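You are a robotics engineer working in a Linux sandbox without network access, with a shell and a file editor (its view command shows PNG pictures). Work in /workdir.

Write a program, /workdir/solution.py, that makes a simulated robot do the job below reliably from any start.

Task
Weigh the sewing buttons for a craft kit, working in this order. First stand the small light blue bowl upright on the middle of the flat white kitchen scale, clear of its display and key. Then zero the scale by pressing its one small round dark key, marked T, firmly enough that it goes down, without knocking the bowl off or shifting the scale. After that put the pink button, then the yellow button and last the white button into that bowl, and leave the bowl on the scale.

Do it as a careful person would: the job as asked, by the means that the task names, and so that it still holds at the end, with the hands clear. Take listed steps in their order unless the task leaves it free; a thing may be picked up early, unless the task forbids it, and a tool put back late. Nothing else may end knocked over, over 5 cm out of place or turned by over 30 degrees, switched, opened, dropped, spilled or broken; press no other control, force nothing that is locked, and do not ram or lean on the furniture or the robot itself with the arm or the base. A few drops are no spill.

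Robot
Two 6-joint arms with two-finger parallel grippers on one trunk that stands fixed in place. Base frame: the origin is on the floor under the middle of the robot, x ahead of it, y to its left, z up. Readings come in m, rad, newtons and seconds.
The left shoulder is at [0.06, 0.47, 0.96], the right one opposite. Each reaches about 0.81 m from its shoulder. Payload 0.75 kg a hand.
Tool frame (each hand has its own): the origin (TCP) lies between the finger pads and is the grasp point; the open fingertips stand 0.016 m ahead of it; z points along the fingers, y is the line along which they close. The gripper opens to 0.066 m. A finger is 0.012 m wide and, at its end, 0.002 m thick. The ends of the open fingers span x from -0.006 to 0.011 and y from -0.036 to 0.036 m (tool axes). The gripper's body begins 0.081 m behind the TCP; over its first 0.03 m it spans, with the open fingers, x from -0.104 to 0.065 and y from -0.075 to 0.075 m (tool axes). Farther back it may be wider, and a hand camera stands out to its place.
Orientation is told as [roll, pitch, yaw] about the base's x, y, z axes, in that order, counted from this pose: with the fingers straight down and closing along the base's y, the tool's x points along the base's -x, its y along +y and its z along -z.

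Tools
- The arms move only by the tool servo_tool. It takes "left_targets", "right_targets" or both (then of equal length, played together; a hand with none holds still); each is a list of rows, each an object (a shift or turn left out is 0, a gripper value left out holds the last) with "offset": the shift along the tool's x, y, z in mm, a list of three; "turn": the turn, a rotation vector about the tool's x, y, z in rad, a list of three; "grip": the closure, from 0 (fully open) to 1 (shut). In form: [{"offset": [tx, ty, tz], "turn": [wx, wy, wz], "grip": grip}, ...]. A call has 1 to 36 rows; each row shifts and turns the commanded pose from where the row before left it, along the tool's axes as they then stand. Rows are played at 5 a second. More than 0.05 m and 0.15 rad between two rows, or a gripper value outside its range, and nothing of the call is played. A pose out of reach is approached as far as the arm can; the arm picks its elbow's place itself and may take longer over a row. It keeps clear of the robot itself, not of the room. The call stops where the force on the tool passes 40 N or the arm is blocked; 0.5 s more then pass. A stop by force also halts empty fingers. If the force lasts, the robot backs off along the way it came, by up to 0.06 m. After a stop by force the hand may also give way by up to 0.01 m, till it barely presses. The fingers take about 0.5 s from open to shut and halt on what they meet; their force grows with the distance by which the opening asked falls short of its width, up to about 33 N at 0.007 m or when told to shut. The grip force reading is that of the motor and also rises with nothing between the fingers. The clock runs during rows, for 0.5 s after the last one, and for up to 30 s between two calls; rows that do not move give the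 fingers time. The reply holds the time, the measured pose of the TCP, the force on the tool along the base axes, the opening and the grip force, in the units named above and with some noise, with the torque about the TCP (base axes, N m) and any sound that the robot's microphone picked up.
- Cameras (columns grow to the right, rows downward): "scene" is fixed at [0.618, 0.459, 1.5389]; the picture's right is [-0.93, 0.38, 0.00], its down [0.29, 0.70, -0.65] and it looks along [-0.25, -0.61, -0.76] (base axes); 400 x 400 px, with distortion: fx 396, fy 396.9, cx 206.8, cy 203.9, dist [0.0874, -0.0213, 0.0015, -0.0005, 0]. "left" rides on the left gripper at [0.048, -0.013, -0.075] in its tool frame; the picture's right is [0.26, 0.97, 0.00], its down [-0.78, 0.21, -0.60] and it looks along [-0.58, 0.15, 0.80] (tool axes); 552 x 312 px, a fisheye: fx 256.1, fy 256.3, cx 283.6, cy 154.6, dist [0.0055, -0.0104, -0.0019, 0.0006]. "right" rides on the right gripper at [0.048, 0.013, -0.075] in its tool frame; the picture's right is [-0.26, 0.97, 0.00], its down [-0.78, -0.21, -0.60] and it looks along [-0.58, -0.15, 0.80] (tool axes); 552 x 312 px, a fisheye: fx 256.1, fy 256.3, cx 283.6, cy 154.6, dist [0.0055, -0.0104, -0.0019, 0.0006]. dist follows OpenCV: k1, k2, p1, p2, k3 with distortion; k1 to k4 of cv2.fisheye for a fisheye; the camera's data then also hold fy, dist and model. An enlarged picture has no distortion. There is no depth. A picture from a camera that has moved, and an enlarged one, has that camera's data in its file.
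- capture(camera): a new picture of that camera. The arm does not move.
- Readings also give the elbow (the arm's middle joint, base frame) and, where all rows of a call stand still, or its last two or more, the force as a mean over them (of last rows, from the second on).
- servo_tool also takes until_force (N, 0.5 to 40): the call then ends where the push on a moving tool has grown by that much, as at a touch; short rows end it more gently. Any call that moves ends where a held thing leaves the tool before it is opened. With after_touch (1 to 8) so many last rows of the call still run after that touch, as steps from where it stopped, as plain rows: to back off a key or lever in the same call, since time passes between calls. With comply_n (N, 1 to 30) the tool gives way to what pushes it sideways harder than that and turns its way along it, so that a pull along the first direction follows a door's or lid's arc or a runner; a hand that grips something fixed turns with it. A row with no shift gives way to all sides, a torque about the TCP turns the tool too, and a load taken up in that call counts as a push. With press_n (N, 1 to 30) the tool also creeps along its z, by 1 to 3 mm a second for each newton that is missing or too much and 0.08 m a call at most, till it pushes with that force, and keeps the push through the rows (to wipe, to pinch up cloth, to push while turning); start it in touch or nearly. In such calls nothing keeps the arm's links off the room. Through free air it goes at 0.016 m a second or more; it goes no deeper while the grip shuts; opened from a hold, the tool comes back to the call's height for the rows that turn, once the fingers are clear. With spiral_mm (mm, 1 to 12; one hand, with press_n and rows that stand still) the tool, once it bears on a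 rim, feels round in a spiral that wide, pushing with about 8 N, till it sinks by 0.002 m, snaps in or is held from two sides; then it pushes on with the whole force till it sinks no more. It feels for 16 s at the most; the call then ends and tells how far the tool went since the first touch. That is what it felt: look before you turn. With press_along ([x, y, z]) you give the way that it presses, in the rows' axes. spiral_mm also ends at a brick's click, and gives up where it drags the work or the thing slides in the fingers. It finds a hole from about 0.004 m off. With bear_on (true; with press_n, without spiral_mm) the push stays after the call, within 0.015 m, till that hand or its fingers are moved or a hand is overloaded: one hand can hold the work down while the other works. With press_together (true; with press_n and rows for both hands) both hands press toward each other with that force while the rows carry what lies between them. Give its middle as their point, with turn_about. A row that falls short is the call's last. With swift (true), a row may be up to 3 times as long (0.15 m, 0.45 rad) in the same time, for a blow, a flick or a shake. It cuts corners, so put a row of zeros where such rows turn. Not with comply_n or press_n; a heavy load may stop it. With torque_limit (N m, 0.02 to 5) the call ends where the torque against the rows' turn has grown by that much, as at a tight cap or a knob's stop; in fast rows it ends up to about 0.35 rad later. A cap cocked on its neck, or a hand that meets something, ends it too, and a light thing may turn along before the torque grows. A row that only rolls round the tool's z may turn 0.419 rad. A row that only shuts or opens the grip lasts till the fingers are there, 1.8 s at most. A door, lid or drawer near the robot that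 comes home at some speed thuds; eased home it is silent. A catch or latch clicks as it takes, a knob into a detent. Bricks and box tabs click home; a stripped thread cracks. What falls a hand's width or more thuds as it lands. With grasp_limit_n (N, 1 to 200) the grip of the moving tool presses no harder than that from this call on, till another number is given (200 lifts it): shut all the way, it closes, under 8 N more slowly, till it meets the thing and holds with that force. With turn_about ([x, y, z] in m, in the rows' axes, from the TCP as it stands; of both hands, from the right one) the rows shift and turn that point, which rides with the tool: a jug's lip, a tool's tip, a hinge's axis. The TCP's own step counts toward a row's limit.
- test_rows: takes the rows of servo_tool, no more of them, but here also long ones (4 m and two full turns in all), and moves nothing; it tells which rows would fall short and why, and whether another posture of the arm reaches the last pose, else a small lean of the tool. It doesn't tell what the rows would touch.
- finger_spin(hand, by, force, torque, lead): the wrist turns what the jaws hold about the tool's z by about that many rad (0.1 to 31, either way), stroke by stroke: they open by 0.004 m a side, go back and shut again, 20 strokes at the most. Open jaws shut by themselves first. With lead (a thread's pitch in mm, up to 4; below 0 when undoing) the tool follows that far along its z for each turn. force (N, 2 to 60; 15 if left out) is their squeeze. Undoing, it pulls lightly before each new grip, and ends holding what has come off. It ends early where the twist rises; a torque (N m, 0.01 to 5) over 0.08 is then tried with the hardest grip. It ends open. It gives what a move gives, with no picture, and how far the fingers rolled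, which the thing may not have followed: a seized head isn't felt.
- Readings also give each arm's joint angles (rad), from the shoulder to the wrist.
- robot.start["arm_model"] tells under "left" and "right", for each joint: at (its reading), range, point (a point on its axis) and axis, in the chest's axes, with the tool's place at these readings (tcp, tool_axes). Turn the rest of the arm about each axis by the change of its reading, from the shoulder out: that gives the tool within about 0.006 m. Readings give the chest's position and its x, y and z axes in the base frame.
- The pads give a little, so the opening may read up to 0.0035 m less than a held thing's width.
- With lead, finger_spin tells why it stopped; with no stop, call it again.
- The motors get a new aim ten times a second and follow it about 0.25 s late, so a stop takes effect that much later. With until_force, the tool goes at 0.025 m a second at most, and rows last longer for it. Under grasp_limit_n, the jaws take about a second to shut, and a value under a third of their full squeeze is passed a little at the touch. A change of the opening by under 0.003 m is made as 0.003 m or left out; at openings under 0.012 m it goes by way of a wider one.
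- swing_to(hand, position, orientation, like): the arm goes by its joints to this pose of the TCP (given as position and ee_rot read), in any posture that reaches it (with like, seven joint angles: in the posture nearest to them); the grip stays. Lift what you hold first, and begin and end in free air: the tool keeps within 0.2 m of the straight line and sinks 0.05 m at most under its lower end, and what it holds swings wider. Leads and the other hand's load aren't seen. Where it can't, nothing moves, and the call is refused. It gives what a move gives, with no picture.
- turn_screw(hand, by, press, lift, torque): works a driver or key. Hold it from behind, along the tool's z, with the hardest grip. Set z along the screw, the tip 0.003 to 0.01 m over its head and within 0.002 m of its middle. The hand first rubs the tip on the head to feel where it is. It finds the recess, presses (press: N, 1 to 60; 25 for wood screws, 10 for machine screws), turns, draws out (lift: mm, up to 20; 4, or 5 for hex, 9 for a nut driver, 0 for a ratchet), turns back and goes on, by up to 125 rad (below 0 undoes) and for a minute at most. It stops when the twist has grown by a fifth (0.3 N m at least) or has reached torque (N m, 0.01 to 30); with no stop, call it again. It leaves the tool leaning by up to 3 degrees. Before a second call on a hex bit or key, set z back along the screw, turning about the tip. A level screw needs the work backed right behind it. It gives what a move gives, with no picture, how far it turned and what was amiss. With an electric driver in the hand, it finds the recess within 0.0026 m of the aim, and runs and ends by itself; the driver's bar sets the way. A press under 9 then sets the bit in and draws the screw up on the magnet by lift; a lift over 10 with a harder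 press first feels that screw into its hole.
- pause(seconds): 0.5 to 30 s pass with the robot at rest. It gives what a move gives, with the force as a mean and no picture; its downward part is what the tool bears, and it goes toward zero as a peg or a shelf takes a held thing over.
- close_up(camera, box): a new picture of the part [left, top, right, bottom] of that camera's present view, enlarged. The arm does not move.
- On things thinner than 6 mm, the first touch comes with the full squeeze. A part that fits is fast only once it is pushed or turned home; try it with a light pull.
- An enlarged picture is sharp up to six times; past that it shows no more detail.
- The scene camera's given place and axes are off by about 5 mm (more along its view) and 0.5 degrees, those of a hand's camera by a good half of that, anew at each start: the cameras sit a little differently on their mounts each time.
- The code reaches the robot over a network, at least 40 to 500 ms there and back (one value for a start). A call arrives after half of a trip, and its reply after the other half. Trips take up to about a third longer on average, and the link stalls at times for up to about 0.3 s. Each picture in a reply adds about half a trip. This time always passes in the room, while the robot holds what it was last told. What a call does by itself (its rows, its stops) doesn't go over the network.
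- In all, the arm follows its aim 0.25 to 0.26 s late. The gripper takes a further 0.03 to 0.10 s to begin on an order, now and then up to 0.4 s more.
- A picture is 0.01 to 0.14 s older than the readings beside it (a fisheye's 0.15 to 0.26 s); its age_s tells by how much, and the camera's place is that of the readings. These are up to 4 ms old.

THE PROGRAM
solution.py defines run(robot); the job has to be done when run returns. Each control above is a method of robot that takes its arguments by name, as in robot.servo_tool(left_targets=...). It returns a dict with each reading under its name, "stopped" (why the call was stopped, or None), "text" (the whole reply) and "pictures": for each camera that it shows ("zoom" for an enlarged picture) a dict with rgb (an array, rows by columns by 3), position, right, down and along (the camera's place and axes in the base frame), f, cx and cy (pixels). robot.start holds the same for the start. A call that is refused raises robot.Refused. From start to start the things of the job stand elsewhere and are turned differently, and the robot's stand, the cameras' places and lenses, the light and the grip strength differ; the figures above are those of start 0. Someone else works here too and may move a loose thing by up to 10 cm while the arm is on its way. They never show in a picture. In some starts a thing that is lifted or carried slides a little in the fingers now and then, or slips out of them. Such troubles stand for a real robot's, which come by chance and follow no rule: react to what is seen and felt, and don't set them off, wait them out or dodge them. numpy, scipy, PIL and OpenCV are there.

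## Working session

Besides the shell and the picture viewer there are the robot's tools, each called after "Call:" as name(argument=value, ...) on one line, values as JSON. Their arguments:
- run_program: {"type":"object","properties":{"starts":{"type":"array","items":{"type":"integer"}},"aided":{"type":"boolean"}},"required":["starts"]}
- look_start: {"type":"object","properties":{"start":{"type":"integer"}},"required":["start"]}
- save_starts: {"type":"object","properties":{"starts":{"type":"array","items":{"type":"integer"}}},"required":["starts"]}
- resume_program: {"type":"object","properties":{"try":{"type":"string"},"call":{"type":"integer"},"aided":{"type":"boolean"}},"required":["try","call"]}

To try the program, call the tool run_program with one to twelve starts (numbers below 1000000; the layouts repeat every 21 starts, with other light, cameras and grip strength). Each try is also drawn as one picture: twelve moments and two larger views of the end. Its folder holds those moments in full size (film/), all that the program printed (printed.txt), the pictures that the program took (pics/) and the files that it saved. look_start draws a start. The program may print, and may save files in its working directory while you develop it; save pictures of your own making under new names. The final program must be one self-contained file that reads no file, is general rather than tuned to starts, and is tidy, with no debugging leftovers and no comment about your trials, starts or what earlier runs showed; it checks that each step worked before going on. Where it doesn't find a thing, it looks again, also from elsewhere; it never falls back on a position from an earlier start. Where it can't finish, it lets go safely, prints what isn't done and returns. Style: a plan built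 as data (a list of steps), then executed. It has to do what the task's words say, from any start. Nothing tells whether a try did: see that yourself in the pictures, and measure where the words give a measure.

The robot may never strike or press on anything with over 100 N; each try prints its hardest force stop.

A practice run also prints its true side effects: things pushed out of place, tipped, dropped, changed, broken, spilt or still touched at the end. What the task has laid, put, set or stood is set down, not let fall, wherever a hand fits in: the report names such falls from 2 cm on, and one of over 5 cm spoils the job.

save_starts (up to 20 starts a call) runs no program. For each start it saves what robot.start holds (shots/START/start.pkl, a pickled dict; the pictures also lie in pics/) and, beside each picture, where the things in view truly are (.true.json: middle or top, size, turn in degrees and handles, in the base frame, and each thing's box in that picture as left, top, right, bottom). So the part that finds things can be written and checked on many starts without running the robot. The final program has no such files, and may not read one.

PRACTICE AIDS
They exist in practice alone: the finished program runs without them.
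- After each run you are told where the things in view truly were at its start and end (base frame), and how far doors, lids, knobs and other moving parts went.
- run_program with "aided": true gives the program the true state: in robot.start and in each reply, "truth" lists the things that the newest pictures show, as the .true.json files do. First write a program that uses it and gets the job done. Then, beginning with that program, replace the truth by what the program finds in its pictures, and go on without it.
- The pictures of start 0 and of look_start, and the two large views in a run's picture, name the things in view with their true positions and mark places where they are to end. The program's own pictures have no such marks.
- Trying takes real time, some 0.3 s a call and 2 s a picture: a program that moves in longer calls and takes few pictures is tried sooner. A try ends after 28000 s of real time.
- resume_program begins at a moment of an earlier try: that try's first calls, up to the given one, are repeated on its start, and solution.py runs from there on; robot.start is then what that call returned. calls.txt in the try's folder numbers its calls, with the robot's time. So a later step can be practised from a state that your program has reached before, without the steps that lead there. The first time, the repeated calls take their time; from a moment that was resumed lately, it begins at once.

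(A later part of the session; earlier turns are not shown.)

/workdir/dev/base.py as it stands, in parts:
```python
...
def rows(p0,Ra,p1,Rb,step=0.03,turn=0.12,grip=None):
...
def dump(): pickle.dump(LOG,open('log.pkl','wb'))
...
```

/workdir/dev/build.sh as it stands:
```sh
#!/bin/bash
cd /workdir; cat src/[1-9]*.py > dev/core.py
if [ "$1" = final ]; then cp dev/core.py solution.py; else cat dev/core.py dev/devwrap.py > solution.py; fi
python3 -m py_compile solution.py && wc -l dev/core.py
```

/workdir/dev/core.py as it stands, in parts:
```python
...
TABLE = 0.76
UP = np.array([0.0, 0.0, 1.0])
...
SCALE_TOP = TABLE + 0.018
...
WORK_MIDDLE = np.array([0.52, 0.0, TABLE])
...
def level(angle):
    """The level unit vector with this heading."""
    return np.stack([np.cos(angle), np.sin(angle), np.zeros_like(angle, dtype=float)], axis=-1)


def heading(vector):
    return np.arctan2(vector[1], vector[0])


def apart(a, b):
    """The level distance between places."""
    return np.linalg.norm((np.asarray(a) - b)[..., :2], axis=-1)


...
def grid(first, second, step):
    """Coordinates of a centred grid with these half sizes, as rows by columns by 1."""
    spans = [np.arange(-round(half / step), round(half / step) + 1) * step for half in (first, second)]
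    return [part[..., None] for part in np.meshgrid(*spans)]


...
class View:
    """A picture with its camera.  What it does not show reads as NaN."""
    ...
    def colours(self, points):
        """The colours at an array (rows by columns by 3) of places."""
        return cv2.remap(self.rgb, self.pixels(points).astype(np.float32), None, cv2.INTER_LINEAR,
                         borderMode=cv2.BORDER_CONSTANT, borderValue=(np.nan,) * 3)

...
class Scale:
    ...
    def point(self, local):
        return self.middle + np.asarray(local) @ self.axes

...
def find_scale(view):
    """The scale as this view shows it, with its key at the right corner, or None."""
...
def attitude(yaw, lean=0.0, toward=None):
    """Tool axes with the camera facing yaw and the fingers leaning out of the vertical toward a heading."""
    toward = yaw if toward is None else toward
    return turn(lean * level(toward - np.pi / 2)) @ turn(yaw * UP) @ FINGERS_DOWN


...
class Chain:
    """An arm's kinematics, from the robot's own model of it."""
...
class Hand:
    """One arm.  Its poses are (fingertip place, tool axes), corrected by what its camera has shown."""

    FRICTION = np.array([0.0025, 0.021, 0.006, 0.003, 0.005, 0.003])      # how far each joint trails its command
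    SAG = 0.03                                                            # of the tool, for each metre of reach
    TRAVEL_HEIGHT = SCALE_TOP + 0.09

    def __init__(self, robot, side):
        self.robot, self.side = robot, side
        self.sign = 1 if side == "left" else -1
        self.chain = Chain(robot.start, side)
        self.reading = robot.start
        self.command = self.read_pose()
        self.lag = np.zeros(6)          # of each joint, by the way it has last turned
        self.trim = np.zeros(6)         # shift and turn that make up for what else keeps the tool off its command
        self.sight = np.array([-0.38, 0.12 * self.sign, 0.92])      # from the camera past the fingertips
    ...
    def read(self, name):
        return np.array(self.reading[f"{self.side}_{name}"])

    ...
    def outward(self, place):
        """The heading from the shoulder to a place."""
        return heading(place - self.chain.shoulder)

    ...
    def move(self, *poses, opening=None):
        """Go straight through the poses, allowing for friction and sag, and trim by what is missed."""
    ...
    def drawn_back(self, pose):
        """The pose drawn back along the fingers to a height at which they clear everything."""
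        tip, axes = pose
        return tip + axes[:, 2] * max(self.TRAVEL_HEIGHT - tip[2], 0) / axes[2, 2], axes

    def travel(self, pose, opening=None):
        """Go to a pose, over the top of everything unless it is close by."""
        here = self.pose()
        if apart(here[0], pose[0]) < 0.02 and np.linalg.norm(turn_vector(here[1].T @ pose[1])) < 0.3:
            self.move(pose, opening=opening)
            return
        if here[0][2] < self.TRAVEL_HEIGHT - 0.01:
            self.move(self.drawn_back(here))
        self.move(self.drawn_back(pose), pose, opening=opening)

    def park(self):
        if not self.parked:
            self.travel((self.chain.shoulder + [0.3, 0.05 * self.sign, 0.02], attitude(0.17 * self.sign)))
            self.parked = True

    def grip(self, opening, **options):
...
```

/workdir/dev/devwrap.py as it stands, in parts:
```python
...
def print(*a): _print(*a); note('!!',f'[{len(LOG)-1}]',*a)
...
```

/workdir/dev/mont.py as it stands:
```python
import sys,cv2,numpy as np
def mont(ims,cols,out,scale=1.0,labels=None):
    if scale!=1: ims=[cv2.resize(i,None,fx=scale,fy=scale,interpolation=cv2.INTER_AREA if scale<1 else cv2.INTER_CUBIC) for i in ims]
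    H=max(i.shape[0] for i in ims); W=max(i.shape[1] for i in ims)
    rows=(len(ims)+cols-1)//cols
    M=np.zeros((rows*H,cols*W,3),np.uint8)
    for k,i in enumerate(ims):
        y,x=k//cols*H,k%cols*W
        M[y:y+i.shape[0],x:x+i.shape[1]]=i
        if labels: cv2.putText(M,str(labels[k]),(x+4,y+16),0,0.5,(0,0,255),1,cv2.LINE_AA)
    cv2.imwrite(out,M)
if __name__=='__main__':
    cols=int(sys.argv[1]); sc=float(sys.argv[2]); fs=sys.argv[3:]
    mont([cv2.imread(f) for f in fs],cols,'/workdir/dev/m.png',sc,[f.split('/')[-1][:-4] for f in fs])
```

Call:
run_program(starts=[1000,1001,1002,1003,1004,1005,1006,1007,1008,1009,1010], aided=false)

```text
start 1000: the program ran to its end; ended at 480 s after 282 calls; force stops 0; side effects: none; picture: runs/029_start1000/film.png
truly, at the start (base frame, m): small bowl middle [0.704, -0.178, 0.783], turned -122.0 degrees; kitchen scale pan top [0.529, -0.037, 0.778], turned -45.0 degrees; kitchen scale tare button middle [0.494, -0.149, 0.779], slid to -0.0 (shut 0.0, open 0.002); button middle [0.453, 0.094, 0.762], turned 7.0 degrees; button middle [0.378, 0.146, 0.762], turned 32.0 degrees; button middle [0.322, 0.009, 0.762], turned -174.0 degrees; kitchen scale middle [0.516, -0.049, 0.769], turned -45.0 degrees; light green florist tape middle [0.53, 0.247, 0.766], turned -45.0 degrees
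truly, at the end (base frame, m): small bowl middle [0.532, -0.044, 0.801], turned -105.0 degrees; kitchen scale pan top [0.529, -0.037, 0.778], turned -45.0 degrees; kitchen scale tare button middle [0.494, -0.149, 0.779], slid to -0.0 (shut 0.0, open 0.002); button middle [0.536, -0.053, 0.787], turned 0.0 degrees; button middle [0.538, -0.055, 0.791], turned 31.0 degrees; button middle [0.541, -0.031, 0.791], turned -175.0 degrees; gift note middle [0.622, 0.339, 0.761], its own corners [[0.61, 0.288, 0.76], [0.674, 0.352, 0.76], [0.635, 0.391, 0.76], [0.571, 0.327, 0.76]], 100% lying open; light green florist tape middle [0.53, 0.247, 0.766], turned -45.0 degrees; florist wire middle [0.612, 0.251, 0.761]
truly, parts that move: kitchen scale tare button slides from 0 (shut) to 2 (open) mm: -0 at the start, -0 to 2 on the way, -0 at the end
done

start 1001: the program ran to its end; ended at 289 s after 157 calls; force stops 0; side effects: none; picture: runs/029_start1001/film.png
truly, at the start (base frame, m): small bowl middle [0.619, -0.26, 0.783], turned -98.0 degrees; kitchen scale pan top [0.529, -0.037, 0.778], turned -45.0 degrees; kitchen scale tare button middle [0.494, -0.149, 0.779], slid to -0.0 (shut 0.0, open 0.002); button middle [0.42, 0.18, 0.762], turned 144.0 degrees; button middle [0.443, 0.083, 0.762], turned -30.0 degrees; button middle [0.32, 0.029, 0.762], turned 133.0 degrees; kitchen scale middle [0.516, -0.049, 0.769], turned -45.0 degrees; light green florist tape middle [0.53, 0.247, 0.766], turned -45.0 degrees; crepe leaf middle [0.654, 0.159, 0.762], its own corners [[0.63, 0.121, 0.763], [0.686, 0.169, 0.764], [0.667, 0.19, 0.763], [0.614, 0.14, 0.763]], 100% lying open; florist wire middle [0.612, 0.251, 0.761]; florist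 wire middle [0.626, 0.236, 0.761]; florist wire middle [0.641, 0.221, 0.761]; crepe leaf middle [0.689, 0.124, 0.762], its own corners [[0.669, 0.084, 0.763], [0.721, 0.137, 0.764], [0.7, 0.156, 0.763], [0.651, 0.101, 0.763]], 100% lying open; crepe petal middle [0.718, 0.049, 0.761], its own corners [[0.709, 0.022, 0.762], [0.742, 0.046, 0.762], [0.72, 0.073, 0.762], [0.69, 0.046, 0.761]], 100% lying open; gift note middle [0.622, 0.339, 0.761], its own corners [[0.61, 0.288, 0.76], [0.674, 0.352, 0.76], [0.635, 0.391, 0.76], [0.571, 0.327, 0.76]], 100% lying open
truly, at the end (base frame, m): small bowl middle [0.528, -0.037, 0.801], turned -75.0 degrees; kitchen scale pan top [0.529, -0.037, 0.778], turned -45.0 degrees; kitchen scale tare button middle [0.494, -0.149, 0.779], slid to -0.0 (shut 0.0, open 0.002); button middle [0.539, -0.044, 0.787], turned 136.0 degrees; button middle [0.539, -0.047, 0.791], turned -30.0 degrees; button middle [0.545, -0.05, 0.795], turned 151.0 degrees; light green florist tape middle [0.53, 0.247, 0.766], turned -45.0 degrees; gift note middle [0.622, 0.339, 0.761], its own corners [[0.61, 0.288, 0.76], [0.674, 0.352, 0.76], [0.635, 0.391, 0.76], [0.571, 0.327, 0.76]], 100% lying open; florist wire middle [0.612, 0.251, 0.761]; florist wire middle [0.626, 0.236, 0.761]
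truly, parts that move: kitchen scale tare button slides from 0 (shut) to 2 (open) mm: -0 at the start, -0 to 2 on the way, -0 at the end
done

start 1002: the program ran to its end; ended at 296 s after 173 calls; force stops 0; side effects: none; picture: runs/029_start1002/film.png
truly, at the start (base frame, m): small bowl middle [0.706, -0.209, 0.783], turned 32.0 degrees; kitchen scale pan top [0.529, -0.037, 0.778], turned -45.0 degrees; kitchen scale tare button middle [0.494, -0.149, 0.779], slid to -0.0 (shut 0.0, open 0.002); button middle [0.431, 0.157, 0.762], turned 42.0 degrees; button middle [0.361, 0.091, 0.762], turned -161.0 degrees; button middle [0.319, 0.03, 0.762], turned -114.0 degrees; kitchen scale middle [0.516, -0.049, 0.769], turned -45.0 degrees; light green florist tape middle [0.53, 0.247, 0.766], turned -45.0 degrees; florist wire middle [0.612, 0.251, 0.761]; crepe leaf middle [0.654, 0.159, 0.762], its own corners [[0.63, 0.121, 0.763], [0.686, 0.169, 0.764], [0.667, 0.19, 0.763], [0.614, 0.14, 0.763]], 100% lying open; florist wire middle [0.626, 0.236, 0.761]; florist wire middle [0.641, 0.221, 0.761]; crepe leaf middle [0.689, 0.124, 0.762], its own corners [[0.669, 0.084, 0.763], [0.721, 0.137, 0.764], [0.7, 0.156, 0.763], [0.651, 0.101, 0.763]], 100% lying open
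truly, at the end (base frame, m): small bowl middle [0.529, -0.039, 0.801], turned 55.0 degrees; kitchen scale pan top [0.529, -0.037, 0.778], turned -45.0 degrees; kitchen scale tare button middle [0.494, -0.149, 0.779], slid to -0.0 (shut 0.0, open 0.002); button middle [0.538, -0.047, 0.787], turned 55.0 degrees; button middle [0.541, -0.048, 0.791], turned -153.0 degrees; button middle [0.542, -0.051, 0.795], turned -98.0 degrees; light green florist tape middle [0.53, 0.247, 0.766], turned -45.0 degrees; florist wire middle [0.612, 0.251, 0.761]; florist wire middle [0.626, 0.236, 0.761]
truly, parts that move: kitchen scale tare button slides from 0 (shut) to 2 (open) mm: -0 at the start, -0 to 2 on the way, -0 at the end
put the pink button into the bowl: the pink button has been moved
done

start 1003: the program ran to its end; ended at 273 s after 155 calls; force stops 0; side effects: none; picture: runs/029_start1003/film.png
truly, at the start (base frame, m): small bowl middle [0.611, -0.163, 0.783], turned -74.0 degrees; kitchen scale pan top [0.529, 0.034, 0.778], turned -45.0 degrees; kitchen scale tare button middle [0.494, -0.078, 0.779], slid to -0.0 (shut 0.0, open 0.002); button middle [0.501, 0.216, 0.762], turned -37.0 degrees; button middle [0.393, 0.132, 0.762], turned -101.0 degrees; button middle [0.349, 0.066, 0.762], turned 113.0 degrees; kitchen scale middle [0.516, 0.021, 0.769], turned -45.0 degrees; light green florist tape middle [0.53, 0.318, 0.766], turned -45.0 degrees
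truly, at the end (base frame, m): small bowl middle [0.533, 0.033, 0.801], turned -55.0 degrees; kitchen scale pan top [0.529, 0.034, 0.778], turned -45.0 degrees; kitchen scale tare button middle [0.494, -0.078, 0.779], slid to -0.0 (shut 0.0, open 0.002); button middle [0.538, 0.031, 0.787], turned -49.0 degrees; button middle [0.542, 0.026, 0.791], turned -98.0 degrees; button middle [0.54, 0.026, 0.795], turned 126.0 degrees; light green florist tape middle [0.53, 0.318, 0.766], turned -45.0 degrees; gift note middle [0.622, 0.41, 0.761], its own corners [[0.61, 0.359, 0.76], [0.674, 0.422, 0.76], [0.635, 0.461, 0.76], [0.571, 0.398, 0.76]], 100% lying open; florist wire middle [0.612, 0.322, 0.761]; florist wire middle [0.626, 0.307, 0.761]; florist wire middle [0.641, 0.292, 0.761]
truly, parts that move: kitchen scale tare button slides from 0 (shut) to 2 (open) mm: -0 at the start, -0 to 2 on the way, -0 at the end
done

start 1004: the program ran to its end; ended at 283 s after 165 calls; force stops 0; side effects: none; picture: runs/029_start1004/film.png
truly, at the start (base frame, m): small bowl middle [0.711, -0.191, 0.783], turned -20.0 degrees; kitchen scale pan top [0.529, -0.037, 0.778], turned -45.0 degrees; kitchen scale tare button middle [0.494, -0.149, 0.779], slid to -0.0 (shut 0.0, open 0.002); button middle [0.431, 0.129, 0.762], turned 104.0 degrees; button middle [0.412, 0.088, 0.762], turned 156.0 degrees; button middle [0.364, -0.036, 0.762], turned 178.0 degrees; kitchen scale middle [0.516, -0.049, 0.769], turned -45.0 degrees; light green florist tape middle [0.53, 0.247, 0.766], turned -45.0 degrees; florist wire middle [0.612, 0.251, 0.761]; crepe leaf middle [0.654, 0.159, 0.762], its own corners [[0.63, 0.121, 0.763], [0.686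, 0.169, 0.764], [0.667, 0.19, 0.763], [0.614, 0.14, 0.763]], 100% lying open; florist wire middle [0.626, 0.236, 0.761]; florist wire middle [0.641, 0.221, 0.761]; crepe leaf middle [0.689, 0.124, 0.762], its own corners [[0.669, 0.084, 0.763], [0.721, 0.137, 0.764], [0.7, 0.156, 0.763], [0.651, 0.101, 0.763]], 100% lying open; gift note middle [0.622, 0.339, 0.761], its own corners [[0.61, 0.288, 0.76], [0.674, 0.352, 0.76], [0.635, 0.391, 0.76], [0.571, 0.327, 0.76]], 100% lying open; crepe petal middle [0.718, 0.049, 0.761], its own corners [[0.709, 0.022, 0.762], [0.742, 0.046, 0.762], [0.72, 0.073, 0.762], [0.69, 0.046, 0.761]], 100% lying open
truly, at the end (base frame, m): small bowl middle [0.535, -0.038, 0.801], turned -5.0 degrees; kitchen scale pan top [0.529, -0.037, 0.778], turned -45.0 degrees; kitchen scale tare button middle [0.494, -0.149, 0.779], slid to -0.0 (shut 0.0, open 0.002); button middle [0.544, -0.047, 0.787], turned 100.0 degrees; button middle [0.542, -0.045, 0.791], turned 156.0 degrees; button middle [0.546, -0.026, 0.792], turned -139.0 degrees; gift note middle [0.622, 0.339, 0.761], its own corners [[0.61, 0.288, 0.76], [0.674, 0.352, 0.76], [0.635, 0.391, 0.76], [0.571, 0.327, 0.76]], 100% lying open; light green florist tape middle [0.53, 0.247, 0.766], turned -45.0 degrees; florist wire middle [0.612, 0.251, 0.761]
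truly, parts that move: kitchen scale tare button slides from 0 (shut) to 2 (open) mm: -0 at the start, -0 to 2 on the way, -0 at the end
put the white button into the bowl: the white button does not show in the bowl
done

start 1005: the program ran to its end; ended at 277 s after 156 calls; force stops 0; side effects: none; picture: runs/029_start1005/film.png
truly, at the start (base frame, m): small bowl middle [0.706, -0.18, 0.783], turned 172.0 degrees; kitchen scale pan top [0.529, -0.037, 0.778], turned -45.0 degrees; kitchen scale tare button middle [0.494, -0.149, 0.779], slid to -0.0 (shut 0.0, open 0.002); button middle [0.421, 0.132, 0.762], turned 102.0 degrees; button middle [0.448, 0.063, 0.762], turned 172.0 degrees; button middle [0.309, 0.03, 0.762], turned 115.0 degrees; kitchen scale middle [0.516, -0.049, 0.769], turned -45.0 degrees; light green florist tape middle [0.53, 0.247, 0.766], turned -45.0 degrees
truly, at the end (base frame, m): small bowl middle [0.535, -0.042, 0.801], turned -174.0 degrees; kitchen scale pan top [0.529, -0.037, 0.778], turned -45.0 degrees; kitchen scale tare button middle [0.494, -0.149, 0.779], slid to -0.0 (shut 0.0, open 0.002); button middle [0.547, -0.049, 0.787], turned 99.0 degrees; button middle [0.545, -0.05, 0.791], turned 174.0 degrees; button middle [0.55, -0.052, 0.795], turned 133.0 degrees; gift note middle [0.622, 0.339, 0.761], its own corners [[0.61, 0.288, 0.76], [0.674, 0.352, 0.76], [0.635, 0.391, 0.76], [0.571, 0.327, 0.76]], 100% lying open; light green florist tape middle [0.53, 0.247, 0.766], turned -45.0 degrees; florist wire middle [0.612, 0.251, 0.761]; florist wire middle [0.626, 0.236, 0.761]
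truly, parts that move: kitchen scale tare button slides from 0 (shut) to 2 (open) mm: -0 at the start, -0 to 2 on the way, -0 at the end
done

start 1006: the program ran to its end; ended at 259 s after 157 calls; force stops 0; side effects: none; picture: runs/029_start1006/film.png
truly, at the start (base frame, m): small bowl middle [0.694, -0.16, 0.783], turned -154.0 degrees; kitchen scale pan top [0.529, 0.034, 0.778], turned -45.0 degrees; kitchen scale tare button middle [0.494, -0.078, 0.779], slid to -0.0 (shut 0.0, open 0.002); button middle [0.503, 0.182, 0.762], turned 173.0 degrees; button middle [0.423, 0.092, 0.762], turned -56.0 degrees; button middle [0.296, 0.132, 0.762], turned 135.0 degrees; light green florist tape middle [0.53, 0.318, 0.766], turned -45.0 degrees; kitchen scale middle [0.516, 0.021, 0.769], turned -45.0 degrees; florist wire middle [0.612, 0.322, 0.761]; florist wire middle [0.626, 0.307, 0.761]; crepe leaf middle [0.654, 0.23, 0.762], its own corners [[0.63, 0.192, 0.763], [0.686, 0.24, 0.764], [0.667, 0.261, 0.763], [0.614, 0.21, 0.763]], 100% lying open; florist wire middle [0.641, 0.292, 0.761]; crepe leaf middle [0.689, 0.194, 0.762], its own corners [[0.669, 0.154, 0.763], [0.721, 0.207, 0.764], [0.7, 0.227, 0.763], [0.651, 0.171, 0.763]], 100% lying open; gift note middle [0.622, 0.41, 0.761], its own corners [[0.61, 0.359, 0.76], [0.674, 0.422, 0.76], [0.635, 0.461, 0.76], [0.571, 0.398, 0.76]], 100% lying open; crepe petal middle [0.718, 0.12, 0.761], its own corners [[0.709, 0.093, 0.762], [0.742, 0.117, 0.762], [0.72, 0.144, 0.762], [0.69, 0.117, 0.761]], 100% lying open
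truly, at the end (base frame, m): small bowl middle [0.53, 0.035, 0.801], turned -135.0 degrees; kitchen scale pan top [0.529, 0.034, 0.778], turned -45.0 degrees; kitchen scale tare button middle [0.494, -0.078, 0.779], slid to -0.0 (shut 0.0, open 0.002); button middle [0.535, 0.033, 0.787], turned 162.0 degrees; button middle [0.536, 0.029, 0.791], turned -51.0 degrees; button middle [0.538, 0.028, 0.795], turned 147.0 degrees; light green florist tape middle [0.53, 0.318, 0.766], turned -45.0 degrees; gift note middle [0.622, 0.41, 0.761], its own corners [[0.61, 0.359, 0.76], [0.674, 0.422, 0.76], [0.635, 0.461, 0.76], [0.571, 0.398, 0.76]], 100% lying open; florist wire middle [0.612, 0.322, 0.761]; florist wire middle [0.626, 0.307, 0.761]; florist wire middle [0.641, 0.292, 0.761]
truly, parts that move: kitchen scale tare button slides from 0 (shut) to 2 (open) mm: -0 at the start, -0 to 2 on the way, -0 at the end
done

start 1007: the program ran to its end; ended at 277 s after 170 calls; force stops 0; side effects: none; picture: runs/029_start1007/film.png
truly, at the start (base frame, m): small bowl middle [0.677, -0.29, 0.783], turned -30.0 degrees; kitchen scale pan top [0.529, -0.037, 0.778], turned -45.0 degrees; kitchen scale tare button middle [0.494, -0.149, 0.779], slid to -0.0 (shut 0.0, open 0.002); button middle [0.453, 0.089, 0.762], turned 85.0 degrees; button middle [0.383, 0.135, 0.762], turned -1.0 degrees; button middle [0.33, 0.006, 0.762], turned -117.0 degrees; kitchen scale middle [0.516, -0.049, 0.769], turned -45.0 degrees; light green florist tape middle [0.53, 0.247, 0.766], turned -45.0 degrees
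truly, at the end (base frame, m): small bowl middle [0.536, -0.037, 0.801], turned 0.0 degrees; kitchen scale pan top [0.529, -0.037, 0.778], turned -45.0 degrees; kitchen scale tare button middle [0.494, -0.149, 0.779], slid to -0.0 (shut 0.0, open 0.002); button middle [0.544, -0.046, 0.787], turned 82.0 degrees; button middle [0.544, -0.046, 0.791], turned -1.0 degrees; button middle [0.548, -0.048, 0.795], turned -102.0 degrees; light green florist tape middle [0.53, 0.247, 0.766], turned -45.0 degrees; florist wire middle [0.612, 0.251, 0.761]
truly, parts that move: kitchen scale tare button slides from 0 (shut) to 2 (open) mm: -0 at the start, -0 to 2 on the way, -0 at the end
done

start 1008: the program ran to its end; ended at 292 s after 155 calls; force stops 0; side effects: none; picture: runs/029_start1008/film.png
truly, at the start (base frame, m): small bowl middle [0.646, -0.189, 0.783], turned -65.0 degrees; kitchen scale pan top [0.529, -0.037, 0.778], turned -45.0 degrees; kitchen scale tare button middle [0.494, -0.149, 0.779], slid to -0.0 (shut 0.0, open 0.002); button middle [0.436, 0.122, 0.762], turned 42.0 degrees; button middle [0.386, 0.139, 0.762], turned 178.0 degrees; button middle [0.446, 0.04, 0.762], turned -135.0 degrees; light green florist tape middle [0.53, 0.247, 0.766], turned -45.0 degrees; florist wire middle [0.612, 0.251, 0.761]; kitchen scale middle [0.516, -0.049, 0.769], turned -45.0 degrees; florist wire middle [0.626, 0.236, 0.761]; florist wire middle [0.641, 0.221, 0.761]; crepe leaf middle [0.654, 0.159, 0.762], its own corners [[0.63, 0.121, 0.763], [0.686, 0.169, 0.764], [0.667, 0.19, 0.763], [0.614, 0.14, 0.763]], 100% lying open; gift note middle [0.622, 0.339, 0.761], its own corners [[0.61, 0.288, 0.76], [0.674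, 0.352, 0.76], [0.635, 0.391, 0.76], [0.571, 0.327, 0.76]], 100% lying open; crepe leaf middle [0.689, 0.124, 0.762], its own corners [[0.669, 0.084, 0.763], [0.721, 0.137, 0.764], [0.7, 0.156, 0.763], [0.651, 0.101, 0.763]], 100% lying open; crepe petal middle [0.718, 0.049, 0.761], its own corners [[0.709, 0.022, 0.762], [0.742, 0.046, 0.762], [0.72, 0.073, 0.762], [0.69, 0.046, 0.761]], 100% lying open
truly, at the end (base frame, m): small bowl middle [0.525, -0.036, 0.801], turned -46.0 degrees; kitchen scale pan top [0.529, -0.037, 0.778], turned -45.0 degrees; kitchen scale tare button middle [0.494, -0.149, 0.779], slid to -0.0 (shut 0.0, open 0.002); button middle [0.535, -0.04, 0.787], turned 39.0 degrees; button middle [0.534, -0.047, 0.791], turned 176.0 degrees; button middle [0.529, -0.041, 0.795], turned -140.0 degrees; light green florist tape middle [0.53, 0.247, 0.766], turned -45.0 degrees; florist wire middle [0.612, 0.251, 0.761]; florist wire middle [0.626, 0.236, 0.761]
truly, parts that move: kitchen scale tare button slides from 0 (shut) to 2 (open) mm: -0 at the start, -0 to 2 on the way, -0 at the end
done

start 1009: the program ran to its end; ended at 372 s after 212 calls; force stops 0; side effects: none; picture: runs/029_start1009/film.png
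truly, at the start (base frame, m): small bowl middle [0.615, -0.139, 0.783], turned -93.0 degrees; kitchen scale pan top [0.529, 0.034, 0.778], turned -45.0 degrees; kitchen scale tare button middle [0.494, -0.078, 0.779], slid to -0.0 (shut 0.0, open 0.002); button middle [0.407, 0.21, 0.762], turned -47.0 degrees; button middle [0.382, 0.119, 0.762], turned 20.0 degrees; button middle [0.344, 0.059, 0.762], turned 177.0 degrees; kitchen scale middle [0.516, 0.021, 0.769], turned -45.0 degrees; light green florist tape middle [0.53, 0.318, 0.766], turned -45.0 degrees; florist wire middle [0.612, 0.322, 0.761]; crepe leaf middle [0.654, 0.23, 0.762], its own corners [[0.63, 0.192, 0.763], [0.686, 0.24, 0.764], [0.667, 0.261, 0.763], [0.614, 0.21, 0.763]], 100% lying open; florist wire middle [0.626, 0.307, 0.761]; florist wire middle [0.641, 0.292, 0.761]
truly, at the end (base frame, m): small bowl middle [0.529, 0.034, 0.801], turned -68.0 degrees; kitchen scale pan top [0.529, 0.034, 0.778], turned -45.0 degrees; kitchen scale tare button middle [0.494, -0.078, 0.779], slid to -0.0 (shut 0.0, open 0.002); button middle [0.535, 0.028, 0.787], turned -52.0 degrees; button middle [0.529, 0.034, 0.791], turned 26.0 degrees; button middle [0.541, 0.022, 0.793], turned -150.0 degrees; light green florist tape middle [0.53, 0.318, 0.766], turned -45.0 degrees; gift note middle [0.622, 0.41, 0.761], its own corners [[0.61, 0.359, 0.76], [0.674, 0.422, 0.76], [0.635, 0.461, 0.76], [0.571, 0.398, 0.76]], 100% lying open; florist wire middle [0.612, 0.322, 0.761]; florist wire middle [0.626, 0.307, 0.761]; florist wire middle [0.641, 0.292, 0.761]
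truly, parts that move: kitchen scale tare button slides from 0 (shut) to 2 (open) mm: -0 at the start, -0 to 2 on the way, -0 at the end
put the white button into the bowl: the white button has been moved
put the white button into the bowl: the white button does not show in the bowl
the white button is taken to be in the bowl: it left the hand there, and shows nowhere else
done

start 1010: the program ran to its end; ended at 239 s after 156 calls; force stops 0; side effects: none; picture: runs/029_start1010/film.png
truly, at the start (base frame, m): small bowl middle [0.711, -0.205, 0.783], turned -115.0 degrees; kitchen scale pan top [0.529, 0.034, 0.778], turned -45.0 degrees; kitchen scale tare button middle [0.494, -0.078, 0.779], slid to -0.0 (shut 0.0, open 0.002); button middle [0.434, 0.27, 0.762], turned 70.0 degrees; button middle [0.34, 0.145, 0.762], turned 155.0 degrees; button middle [0.309, 0.11, 0.762], turned -140.0 degrees; kitchen scale middle [0.516, 0.021, 0.769], turned -45.0 degrees; light green florist tape middle [0.53, 0.318, 0.766], turned -45.0 degrees; crepe leaf middle [0.654, 0.23, 0.762], its own corners [[0.63, 0.192, 0.763], [0.686, 0.24, 0.764], [0.667, 0.261, 0.763], [0.614, 0.21, 0.763]], 100% lying open; florist wire middle [0.612, 0.322, 0.761]; florist wire middle [0.626, 0.307, 0.761]; florist wire middle [0.641, 0.292, 0.761]; crepe leaf middle [0.689, 0.194, 0.762], its own corners [[0.669, 0.154, 0.763], [0.721, 0.207, 0.764], [0.7, 0.227, 0.763], [0.651, 0.171, 0.763]], 100% lying open
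truly, at the end (base frame, m): small bowl middle [0.533, 0.03, 0.801], turned -94.0 degrees; kitchen scale pan top [0.529, 0.034, 0.778], turned -45.0 degrees; kitchen scale tare button middle [0.494, -0.078, 0.779], slid to -0.0 (shut 0.0, open 0.002); button middle [0.536, 0.028, 0.787], turned 57.0 degrees; button middle [0.539, 0.024, 0.791], turned 161.0 degrees; button middle [0.534, 0.028, 0.795], turned -126.0 degrees; light green florist tape middle [0.53, 0.318, 0.766], turned -45.0 degrees; florist wire middle [0.612, 0.322, 0.761]; florist wire middle [0.626, 0.307, 0.761]; florist wire middle [0.641, 0.292, 0.761]
truly, parts that move: kitchen scale tare button slides from 0 (shut) to 2 (open) mm: -0 at the start, -0 to 2 on the way, -0 at the end
done
```

```bash
cd /workdir && cat > dev/final_view.py <<'E'
import sys,glob,json; sys.path.insert(0,'/workdir/dev')
from core import *
from mont import mont
def load(f):
    j=json.load(open(f[:-4]+'.json')); j['rgb']=cv2.imread(f)[...,::-1]; return j
ims=[];lab=[]
for d in sorted(sum((glob.glob(f'/workdir/runs/{a}*') for a in sys.argv[1:]),[])):
    fs=sorted(glob.glob(d+'/pics/*.png'))
    z=[f for f in fs if 'zoom' in f][-1]; v=View(load(z))
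    sc=find_scale(View(load([f for f in fs if 'scene' in f][-1])))
    x,y=grid(0.095,0.11,0.0007)
    im=v.colours(sc.point(np.concatenate([-y,-x],-1)))
    ims.append((np.clip(np.nan_to_num(im),0,1)*255).astype(np.uint8)[...,::-1].copy()); lab.append(d.split('start')[-1])
mont(ims,4,'/workdir/dev/m.png',1,lab)
E
python3 dev/final_view.py 029; ls runs/029_start1000/pics/*.png | sed 's/.*\///;s/.png//' | tr '\n' ' '
```

```text
000_left 000_right 000_scene 004_scene 005_zoom 006_zoom 007_zoom 008_zoom 009_zoom 010_zoom 013_left 015_scene 018_left 020_left 023_scene 024_scene 026_right 029_right 032_scene 033_scene 036_right 038_right 063_right 066_scene 067_zoom 068_zoom 069_zoom 070_zoom 071_zoom 072_zoom 073_zoom 076_left 080_right 083_right 085_scene 087_right 091_right 109_right 113_zoom 114_scene 115_zoom 116_zoom 117_zoom 118_zoom 119_zoom 120_zoom 121_zoom 124_left 128_right 130_right 132_scene 133_zoom 134_zoom 135_zoom 136_zoom 137_zoom 138_zoom 141_left 145_right 148_left 151_left 153_left 154_zoom 165_left 169_left 180_left 183_scene 184_zoom 185_zoom 186_zoom 187_zoom 188_zoom 189_zoom 190_zoom 192_left 196_right 198_right 200_scene 201_zoom 202_zoom 203_zoom 204_zoom 205_zoom 206_zoom 208_left 212_right 214_right 218_left 220_left 222_left 224_left 225_zoom 235_left 239_left 250_left 252_scene 253_zoom 254_zoom 255_zoom 256_zoom 257_zoom 258_zoom 259_zoom 261_left 265_right 267_right 269_scene 271_right 273_right 274_zoom 283_right 290_right 299_right 301_scene 302_zoom 303_zoom 304_zoom 305_zoom 306_zoom 307_zoom 308_zoom 310_left 313_right 315_right 318_scene Traceback (most recent call last):
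  File "/workdir/dev/final_view.py", line 12, in <module>
    im=v.colours(sc.point(np.concatenate([-y,-x],-1)))
                 ^^^^^^^^
AttributeError: 'NoneType' object has no attribute 'point'
```

View /workdir/dev/m.png

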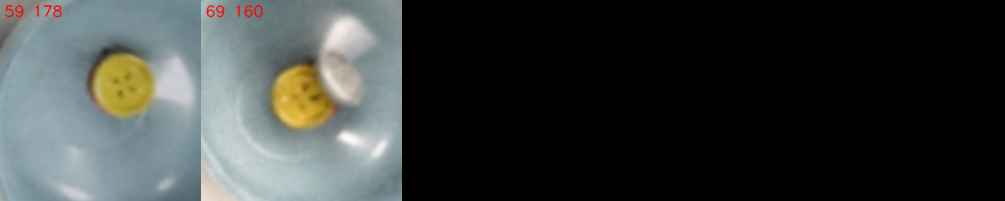

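```bash
cd /workdir && P=runs/029_start1000/pics; python3 dev/mont.py 3 0.9 $P/004_scene.png $P/005_zoom.png $P/318_scene.png; cat $P/004_scene.json | tr -d ' \n' | cut -c1-400
```

```text
{"position":[0.241,-0.9923,1.5288],"right":[0.9806,-0.1961,0.0],"down":[-0.1032,-0.5161,-0.8503],"along":[0.1667,0.8337,-0.5264],"f":472.4,"cx":206.8,"cy":203.9,"fy":473.4,"dist":[0.0874,-0.0213,0.0015,-0.0005,0],"model":"radial","age_s":0.129}
```

View /workdir/dev/m.png

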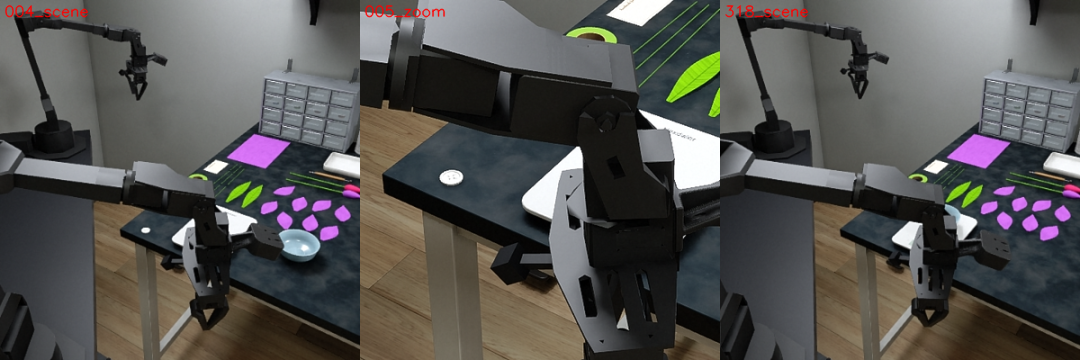

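```bash
cd /workdir && cat > dev/t_park.py <<'E'
import sys,glob,json,pickle; sys.path.insert(0,'/workdir/dev')
from core import *
np.set_printoptions(suppress=True,precision=2,linewidth=170)
C={}
for f in glob.glob('runs/*/pics/000_scene.json')+glob.glob('shots/*/pics/*scene.json'):
    if '.true' in f: continue
    n=int(f.split('/')[1].split('start')[-1]); C[n]=np.array(json.load(open(f))['position'])
P=np.array(list(C.values())); d=P-WORK_MIDDLE
az=np.degrees(np.arctan2(d[:,1],d[:,0])); el=np.degrees(np.arctan2(d[:,2],np.hypot(d[:,0],d[:,1]))); r=np.linalg.norm(d,axis=1)
print(len(C)); o=np.argsort(az)
print(' '.join(f'{list(C)[i]}:{az[i]:.0f}/{el[i]:.0f}' for i in o)); print(r.min(),r.max())
pickle.dump(C,open('dev/cams.pkl','wb'))
st=pickle.load(open('shots/0/start.pkl','rb'))
for s in('left','right'):
    m=st['arm_model'][s]; print(s,np.array(m['range']).tolist()); c=Chain(st,s); print(c.points, c.stretch)
E
python3 dev/t_park.py
```

```text
77
34:-162/65 19:-156/60 42:-135/63 18:-124/47 76:-117/79 21:-115/48 38:-115/48 22:-113/46 44:-112/48 26:-107/45 1000:-106/37 66:-105/47 47:-98/42 74:-97/41 67:-96/48 23:-95/66 64:-95/41 30:-91/35 15:-91/53 9:-89/52 1006:-87/54 73:-78/48 29:-76/46 27:-75/50 70:-73/59 46:-72/49 36:-66/54 33:-61/62 57:-60/56 69:-60/47 62:-59/58 7:-53/56 1005:-52/59 1004:-50/54 75:-49/69 14:-26/54 72:-21/59 59:-6/59 25:-6/57 60:3/73 5:6/46 58:7/49 35:7/54 4:16/52 10:18/48 1:19/58 24:19/47 63:25/63 16:27/58 32:28/55 20:29/52 1001:29/52 56:35/61 12:36/69 61:36/67 39:44/54 1002:45/59 43:47/73 11:53/73 6:54/58 1010:54/52 3:58/60 8:62/49 65:62/51 28:66/71 1008:70/53 1003:73/53 68:75/62 0:78/59 1007:79/56 13:79/49 17:82/43 37:86/54 31:93/51 71:94/50 1009:150/37 2:153/54
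0.8559302600095408 1.664389704966959
left [[-3.05433, 3.05433], [-1.81514, 1.22173], [0.0, 0.0], [0.03491, 3.10669], [-3.05433, 3.05433], [-1.8326, 2.19911], [-3.05433, 3.05433]]
[[0.06 0.47 0.91]
 [0.06 0.47 0.96]
 [0.12 0.37 1.24]
 [0.22 0.19 1.26]
 [0.27 0.11 1.26]
 [0.27 0.11 1.16]] 0.6058912241489758
right [[-3.05433, 3.05433], [-1.81514, 1.22173], [0.0, 0.0], [0.03491, 3.10669], [-3.05433, 3.05433], [-1.8326, 2.19911], [-3.05433, 3.05433]]
[[ 0.06 -0.47  0.91]
 [ 0.06 -0.47  0.96]
 [ 0.11 -0.52  1.26]
 [ 0.25 -0.67  1.25]
 [ 0.31 -0.74  1.24]
 [ 0.31 -0.74  1.14]] 0.605747481757677
```

```bash
cd /workdir && cat > dev/t_park2.py <<'E'
import sys,glob,json,pickle; sys.path.insert(0,'/workdir/dev')
from core import *
np.set_printoptions(suppress=True,precision=2,linewidth=170)
S={'left':[],'right':[]}
for f in glob.glob('shots/*/start.pkl'):
    st=pickle.load(open(f,'rb'))
    for s,sg in(('left',1),('right',-1)):
        c=Chain(st,s); p=np.array(st[s+'_position']); S[s].append([np.degrees(heading(p-c.shoulder))*sg,apart(p,c.shoulder),p[2],p[1]])
for s in S: print(s,np.min(S[s],0),np.max(S[s],0))
C=pickle.load(open('dev/cams.pkl','rb'))
class F: start=st
for s in('left','right'):
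    h=Hand(F,s); rows=[]
    for n,cam in C.items():
        row=[]
        for a in np.radians([10,25,40,55,70]):
            pts=h.chain.shoulder+np.array([r*level(a*h.sign)+z*UP for r,z in((0.12,0.33),(0.21,0.32),(0.3,0.31),(0.3,0.2),(0.4,0.12),(0.3,0.02))])
            sh=cam+(pts-cam)*((cam[2]-TABLE)/(cam[2]-pts[:,2:]))
            row.append(apart(sh,WORK_MIDDLE).min())
        if row[0]<0.42: rows.append((n,np.array(row)))
    print(s); [print('  ',n,r) for n,r in sorted(rows,key=lambda x:x[1][0])]
E
python3 dev/t_park2.py; ls runs/029_start1000/film | tr '\n' ' '
```

```text
left [-61.13   0.39   0.99   0.07] [-41.05   0.48   1.09   0.2 ]
right [-51.64   0.36   0.98  -0.75] [51.43  0.43  1.11 -0.13]
left
right
   1000 [0.04 0.18 0.13 0.35 0.58]
   26 [0.1  0.28 0.44 0.56 0.67]
   30 [0.16 0.32 0.43 0.57 0.71]
   66 [0.17 0.34 0.5  0.63 0.72]
   22 [0.18 0.29 0.42 0.51 0.58]
   18 [0.19 0.24 0.3  0.35 0.4 ]
   44 [0.2  0.33 0.45 0.54 0.61]
   38 [0.2  0.32 0.44 0.51 0.58]
   21 [0.21 0.32 0.44 0.51 0.58]
   74 [0.24 0.3  0.45 0.65 0.81]
   47 [0.25 0.29 0.46 0.66 0.81]
   64 [0.28 0.38 0.54 0.71 0.83]
   67 [0.3  0.44 0.61 0.76 0.85]
   29 [0.39 0.54 0.67 0.76 0.85]
   73 [0.39 0.54 0.66 0.76 0.85]
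00_0s.png 01_34s.png 02_48s.png 03_73s.png 04_109s.png 05_137s.png 06_187s.png 07_238s.png 08_314s.png 09_408s.png 10_452s.png 11_480s.png 
```

View /workdir/runs/029_start1000/film.png

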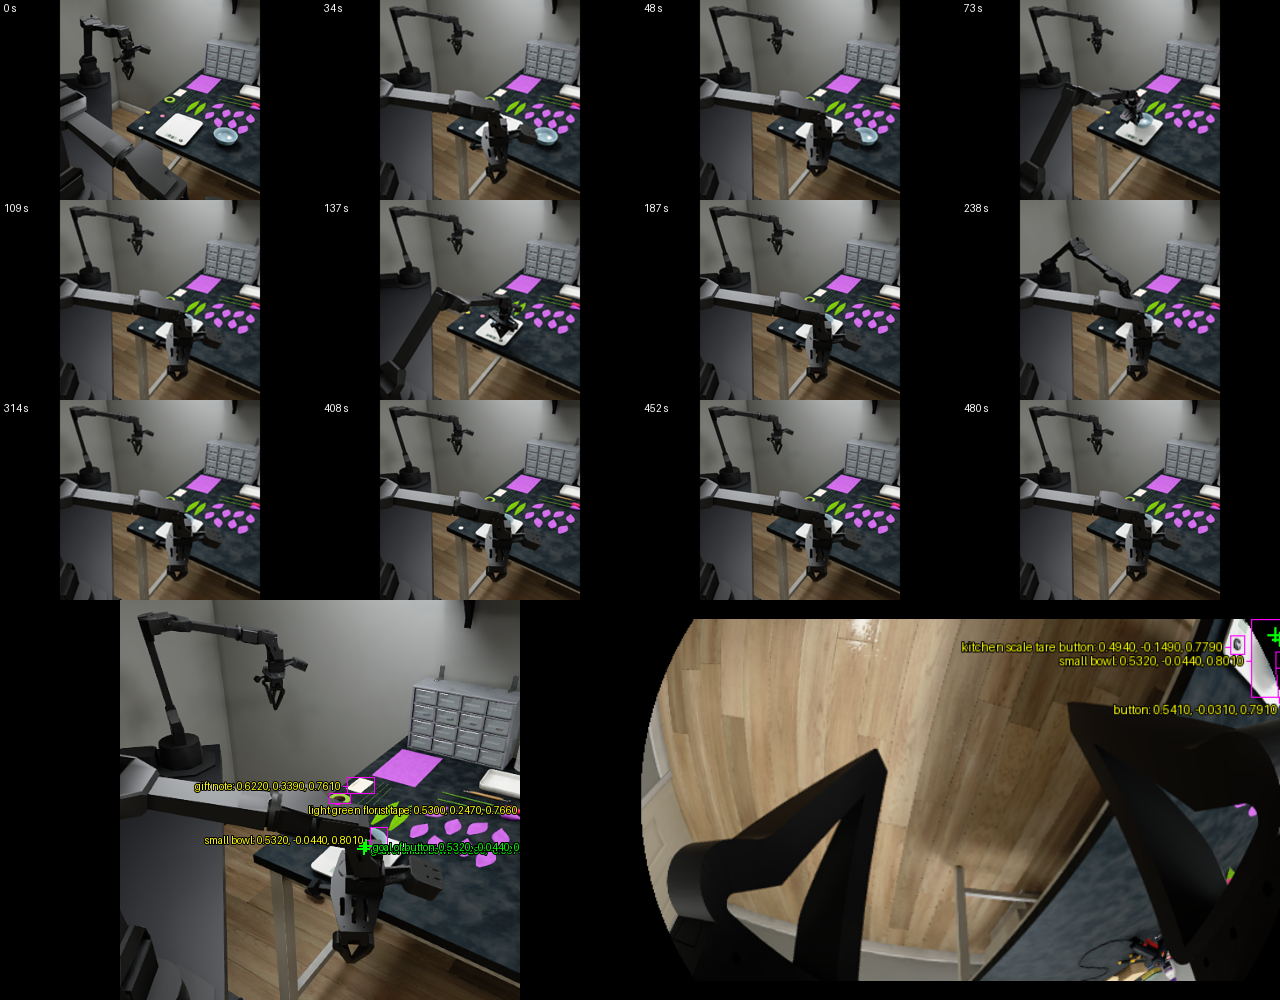

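```bash
cd /workdir && cp solution.py dev/final_v1.py && python3 - <<'E'
def sub(p,old,new):
    s=open(p).read(); assert s.count(old)==1,(p,old,s.count(old)); open(p,'w').write(s.replace(old,new))
p='src/30_hand.py'
sub(p,'''    TRAVEL_HEIGHT = SCALE_TOP + 0.09
''','''    TRAVEL_HEIGHT = SCALE_TOP + 0.09
    SWINGS = np.radians([10, 40, 55, 70])                                 # outward, at which the arm may rest
''')
sub(p,'''        self.move(self.drawn_back(pose), pose, opening=opening)

    def park(self):
        if not self.parked:
            self.travel((self.chain.shoulder + [0.3, 0.05 * self.sign, 0.02], attitude(0.17 * self.sign)))
            self.parked = True
''','''        is_aside, goes_aside = (self.sign * self.outward(tip) > self.SWINGS[:2].mean() for tip, _ in (here, pose))
        round_shoulder = [self.resting(self.SWINGS[0])] if is_aside != goes_aside else []
        self.move(*round_shoulder, self.drawn_back(pose), pose, opening=opening)

    def resting(self, swing):
        return self.chain.shoulder + 0.304 * level(self.sign * swing) + 0.02 * UP, attitude(self.sign * swing)

    def out_of_sight(self, swing):
        """The angle at which the scene camera sees the resting hand beside the work, up to one that is enough."""
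        camera = np.array(self.robot.start["pictures"]["scene"]["position"])
        rays = np.vstack([WORK_MIDDLE, self.resting(swing)[0] + np.linspace(0, 0.3, 4)[:, None] * UP]) - camera
        rays /= np.linalg.norm(rays, axis=1, keepdims=True)
        return min(*np.arccos(rays[1:] @ rays[0]), np.radians(20))

    def park(self):
        if not self.parked:
            self.travel(self.resting(max(self.SWINGS, key=self.out_of_sight)))
            self.parked = True
''')
E
dev/build.sh; python3 - <<'E'
import sys,pickle; sys.path.insert(0,'/workdir/dev')
from core import *
C=pickle.load(open('/workdir/dev/cams.pkl','rb')); st=pickle.load(open('/workdir/shots/0/start.pkl','rb'))
class F: start=st
for s in('left','right'):
    h=Hand(F,s); out=[]
    for n,c in C.items():
        st['pictures']['scene']['position']=c
        b=max(h.SWINGS,key=h.out_of_sight)
        if b>0.2: out.append(f'{n}:{np.degrees(b):.0f}({np.degrees(h.out_of_sight(h.SWINGS[0])):.0f}>{np.degrees(h.out_of_sight(b)):.0f})')
    print(s,' '.join(out))
E
```

```text
1111 dev/core.py
left 29:55(17>20) 18:40(19>20) 74:40(20>20) 1000:40(20>20) 30:70(15>19) 73:55(17>20)
right 29:40(17>20) 18:70(10>20) 74:40(10>20) 26:55(2>20) 1000:70(2>20) 30:55(9>20) 22:40(8>20) 66:40(6>20) 73:40(17>20) 64:40(12>20) 21:40(10>20) 67:40(13>20) 47:40(10>20) 44:40(8>20) 38:40(9>20)
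```

```bash
cd /workdir && python3 - <<'E'
def sub(p,old,new):
    s=open(p).read(); assert s.count(old)==1,(p,old,s.count(old)); open(p,'w').write(s.replace(old,new))
p='src/30_hand.py'
sub(p,'''        rays = np.vstack([WORK_MIDDLE, self.resting(swing)[0] + np.linspace(0, 0.3, 4)[:, None] * UP]) - camera
        rays /= np.linalg.norm(rays, axis=1, keepdims=True)
        return min(*np.arccos(rays[1:] @ rays[0]), np.radians(20))
''','''        sight = WORK_MIDDLE - camera
        rays = [self.resting(swing)[0] + height * UP - camera for height in (0.0, 0.1, 0.2, 0.3)]
        angles = [np.arctan2(np.linalg.norm(np.cross(ray, sight)), ray @ sight)
                  for ray in rays if ray @ sight < sight @ sight]
        return min([*angles, np.radians(20)])
''')
sub(p,'''sees the resting hand beside the work, up to one that is enough."""''','''sees the resting hand before the work, up to one that is enough."""''')
E
dev/build.sh; python3 - <<'E'
import sys,pickle; sys.path.insert(0,'/workdir/dev')
from core import *
C=pickle.load(open('/workdir/dev/cams.pkl','rb')); st=pickle.load(open('/workdir/shots/0/start.pkl','rb'))
class F: start=st
for s in('left','right'):
    h=Hand(F,s); out=[]
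    for n,c in C.items():
        st['pictures']['scene']['position']=c
        b=max(h.SWINGS,key=h.out_of_sight)
        if b>0.2: out.append(f'{n}:{np.degrees(b):.0f}')
    print(s,' '.join(out))
E
```

```text
1113 dev/core.py
left 
right 29:40 18:70 74:40 26:55 1000:70 30:55 22:40 66:40 73:40 64:40 21:40 67:40 47:40 44:40 38:40
```

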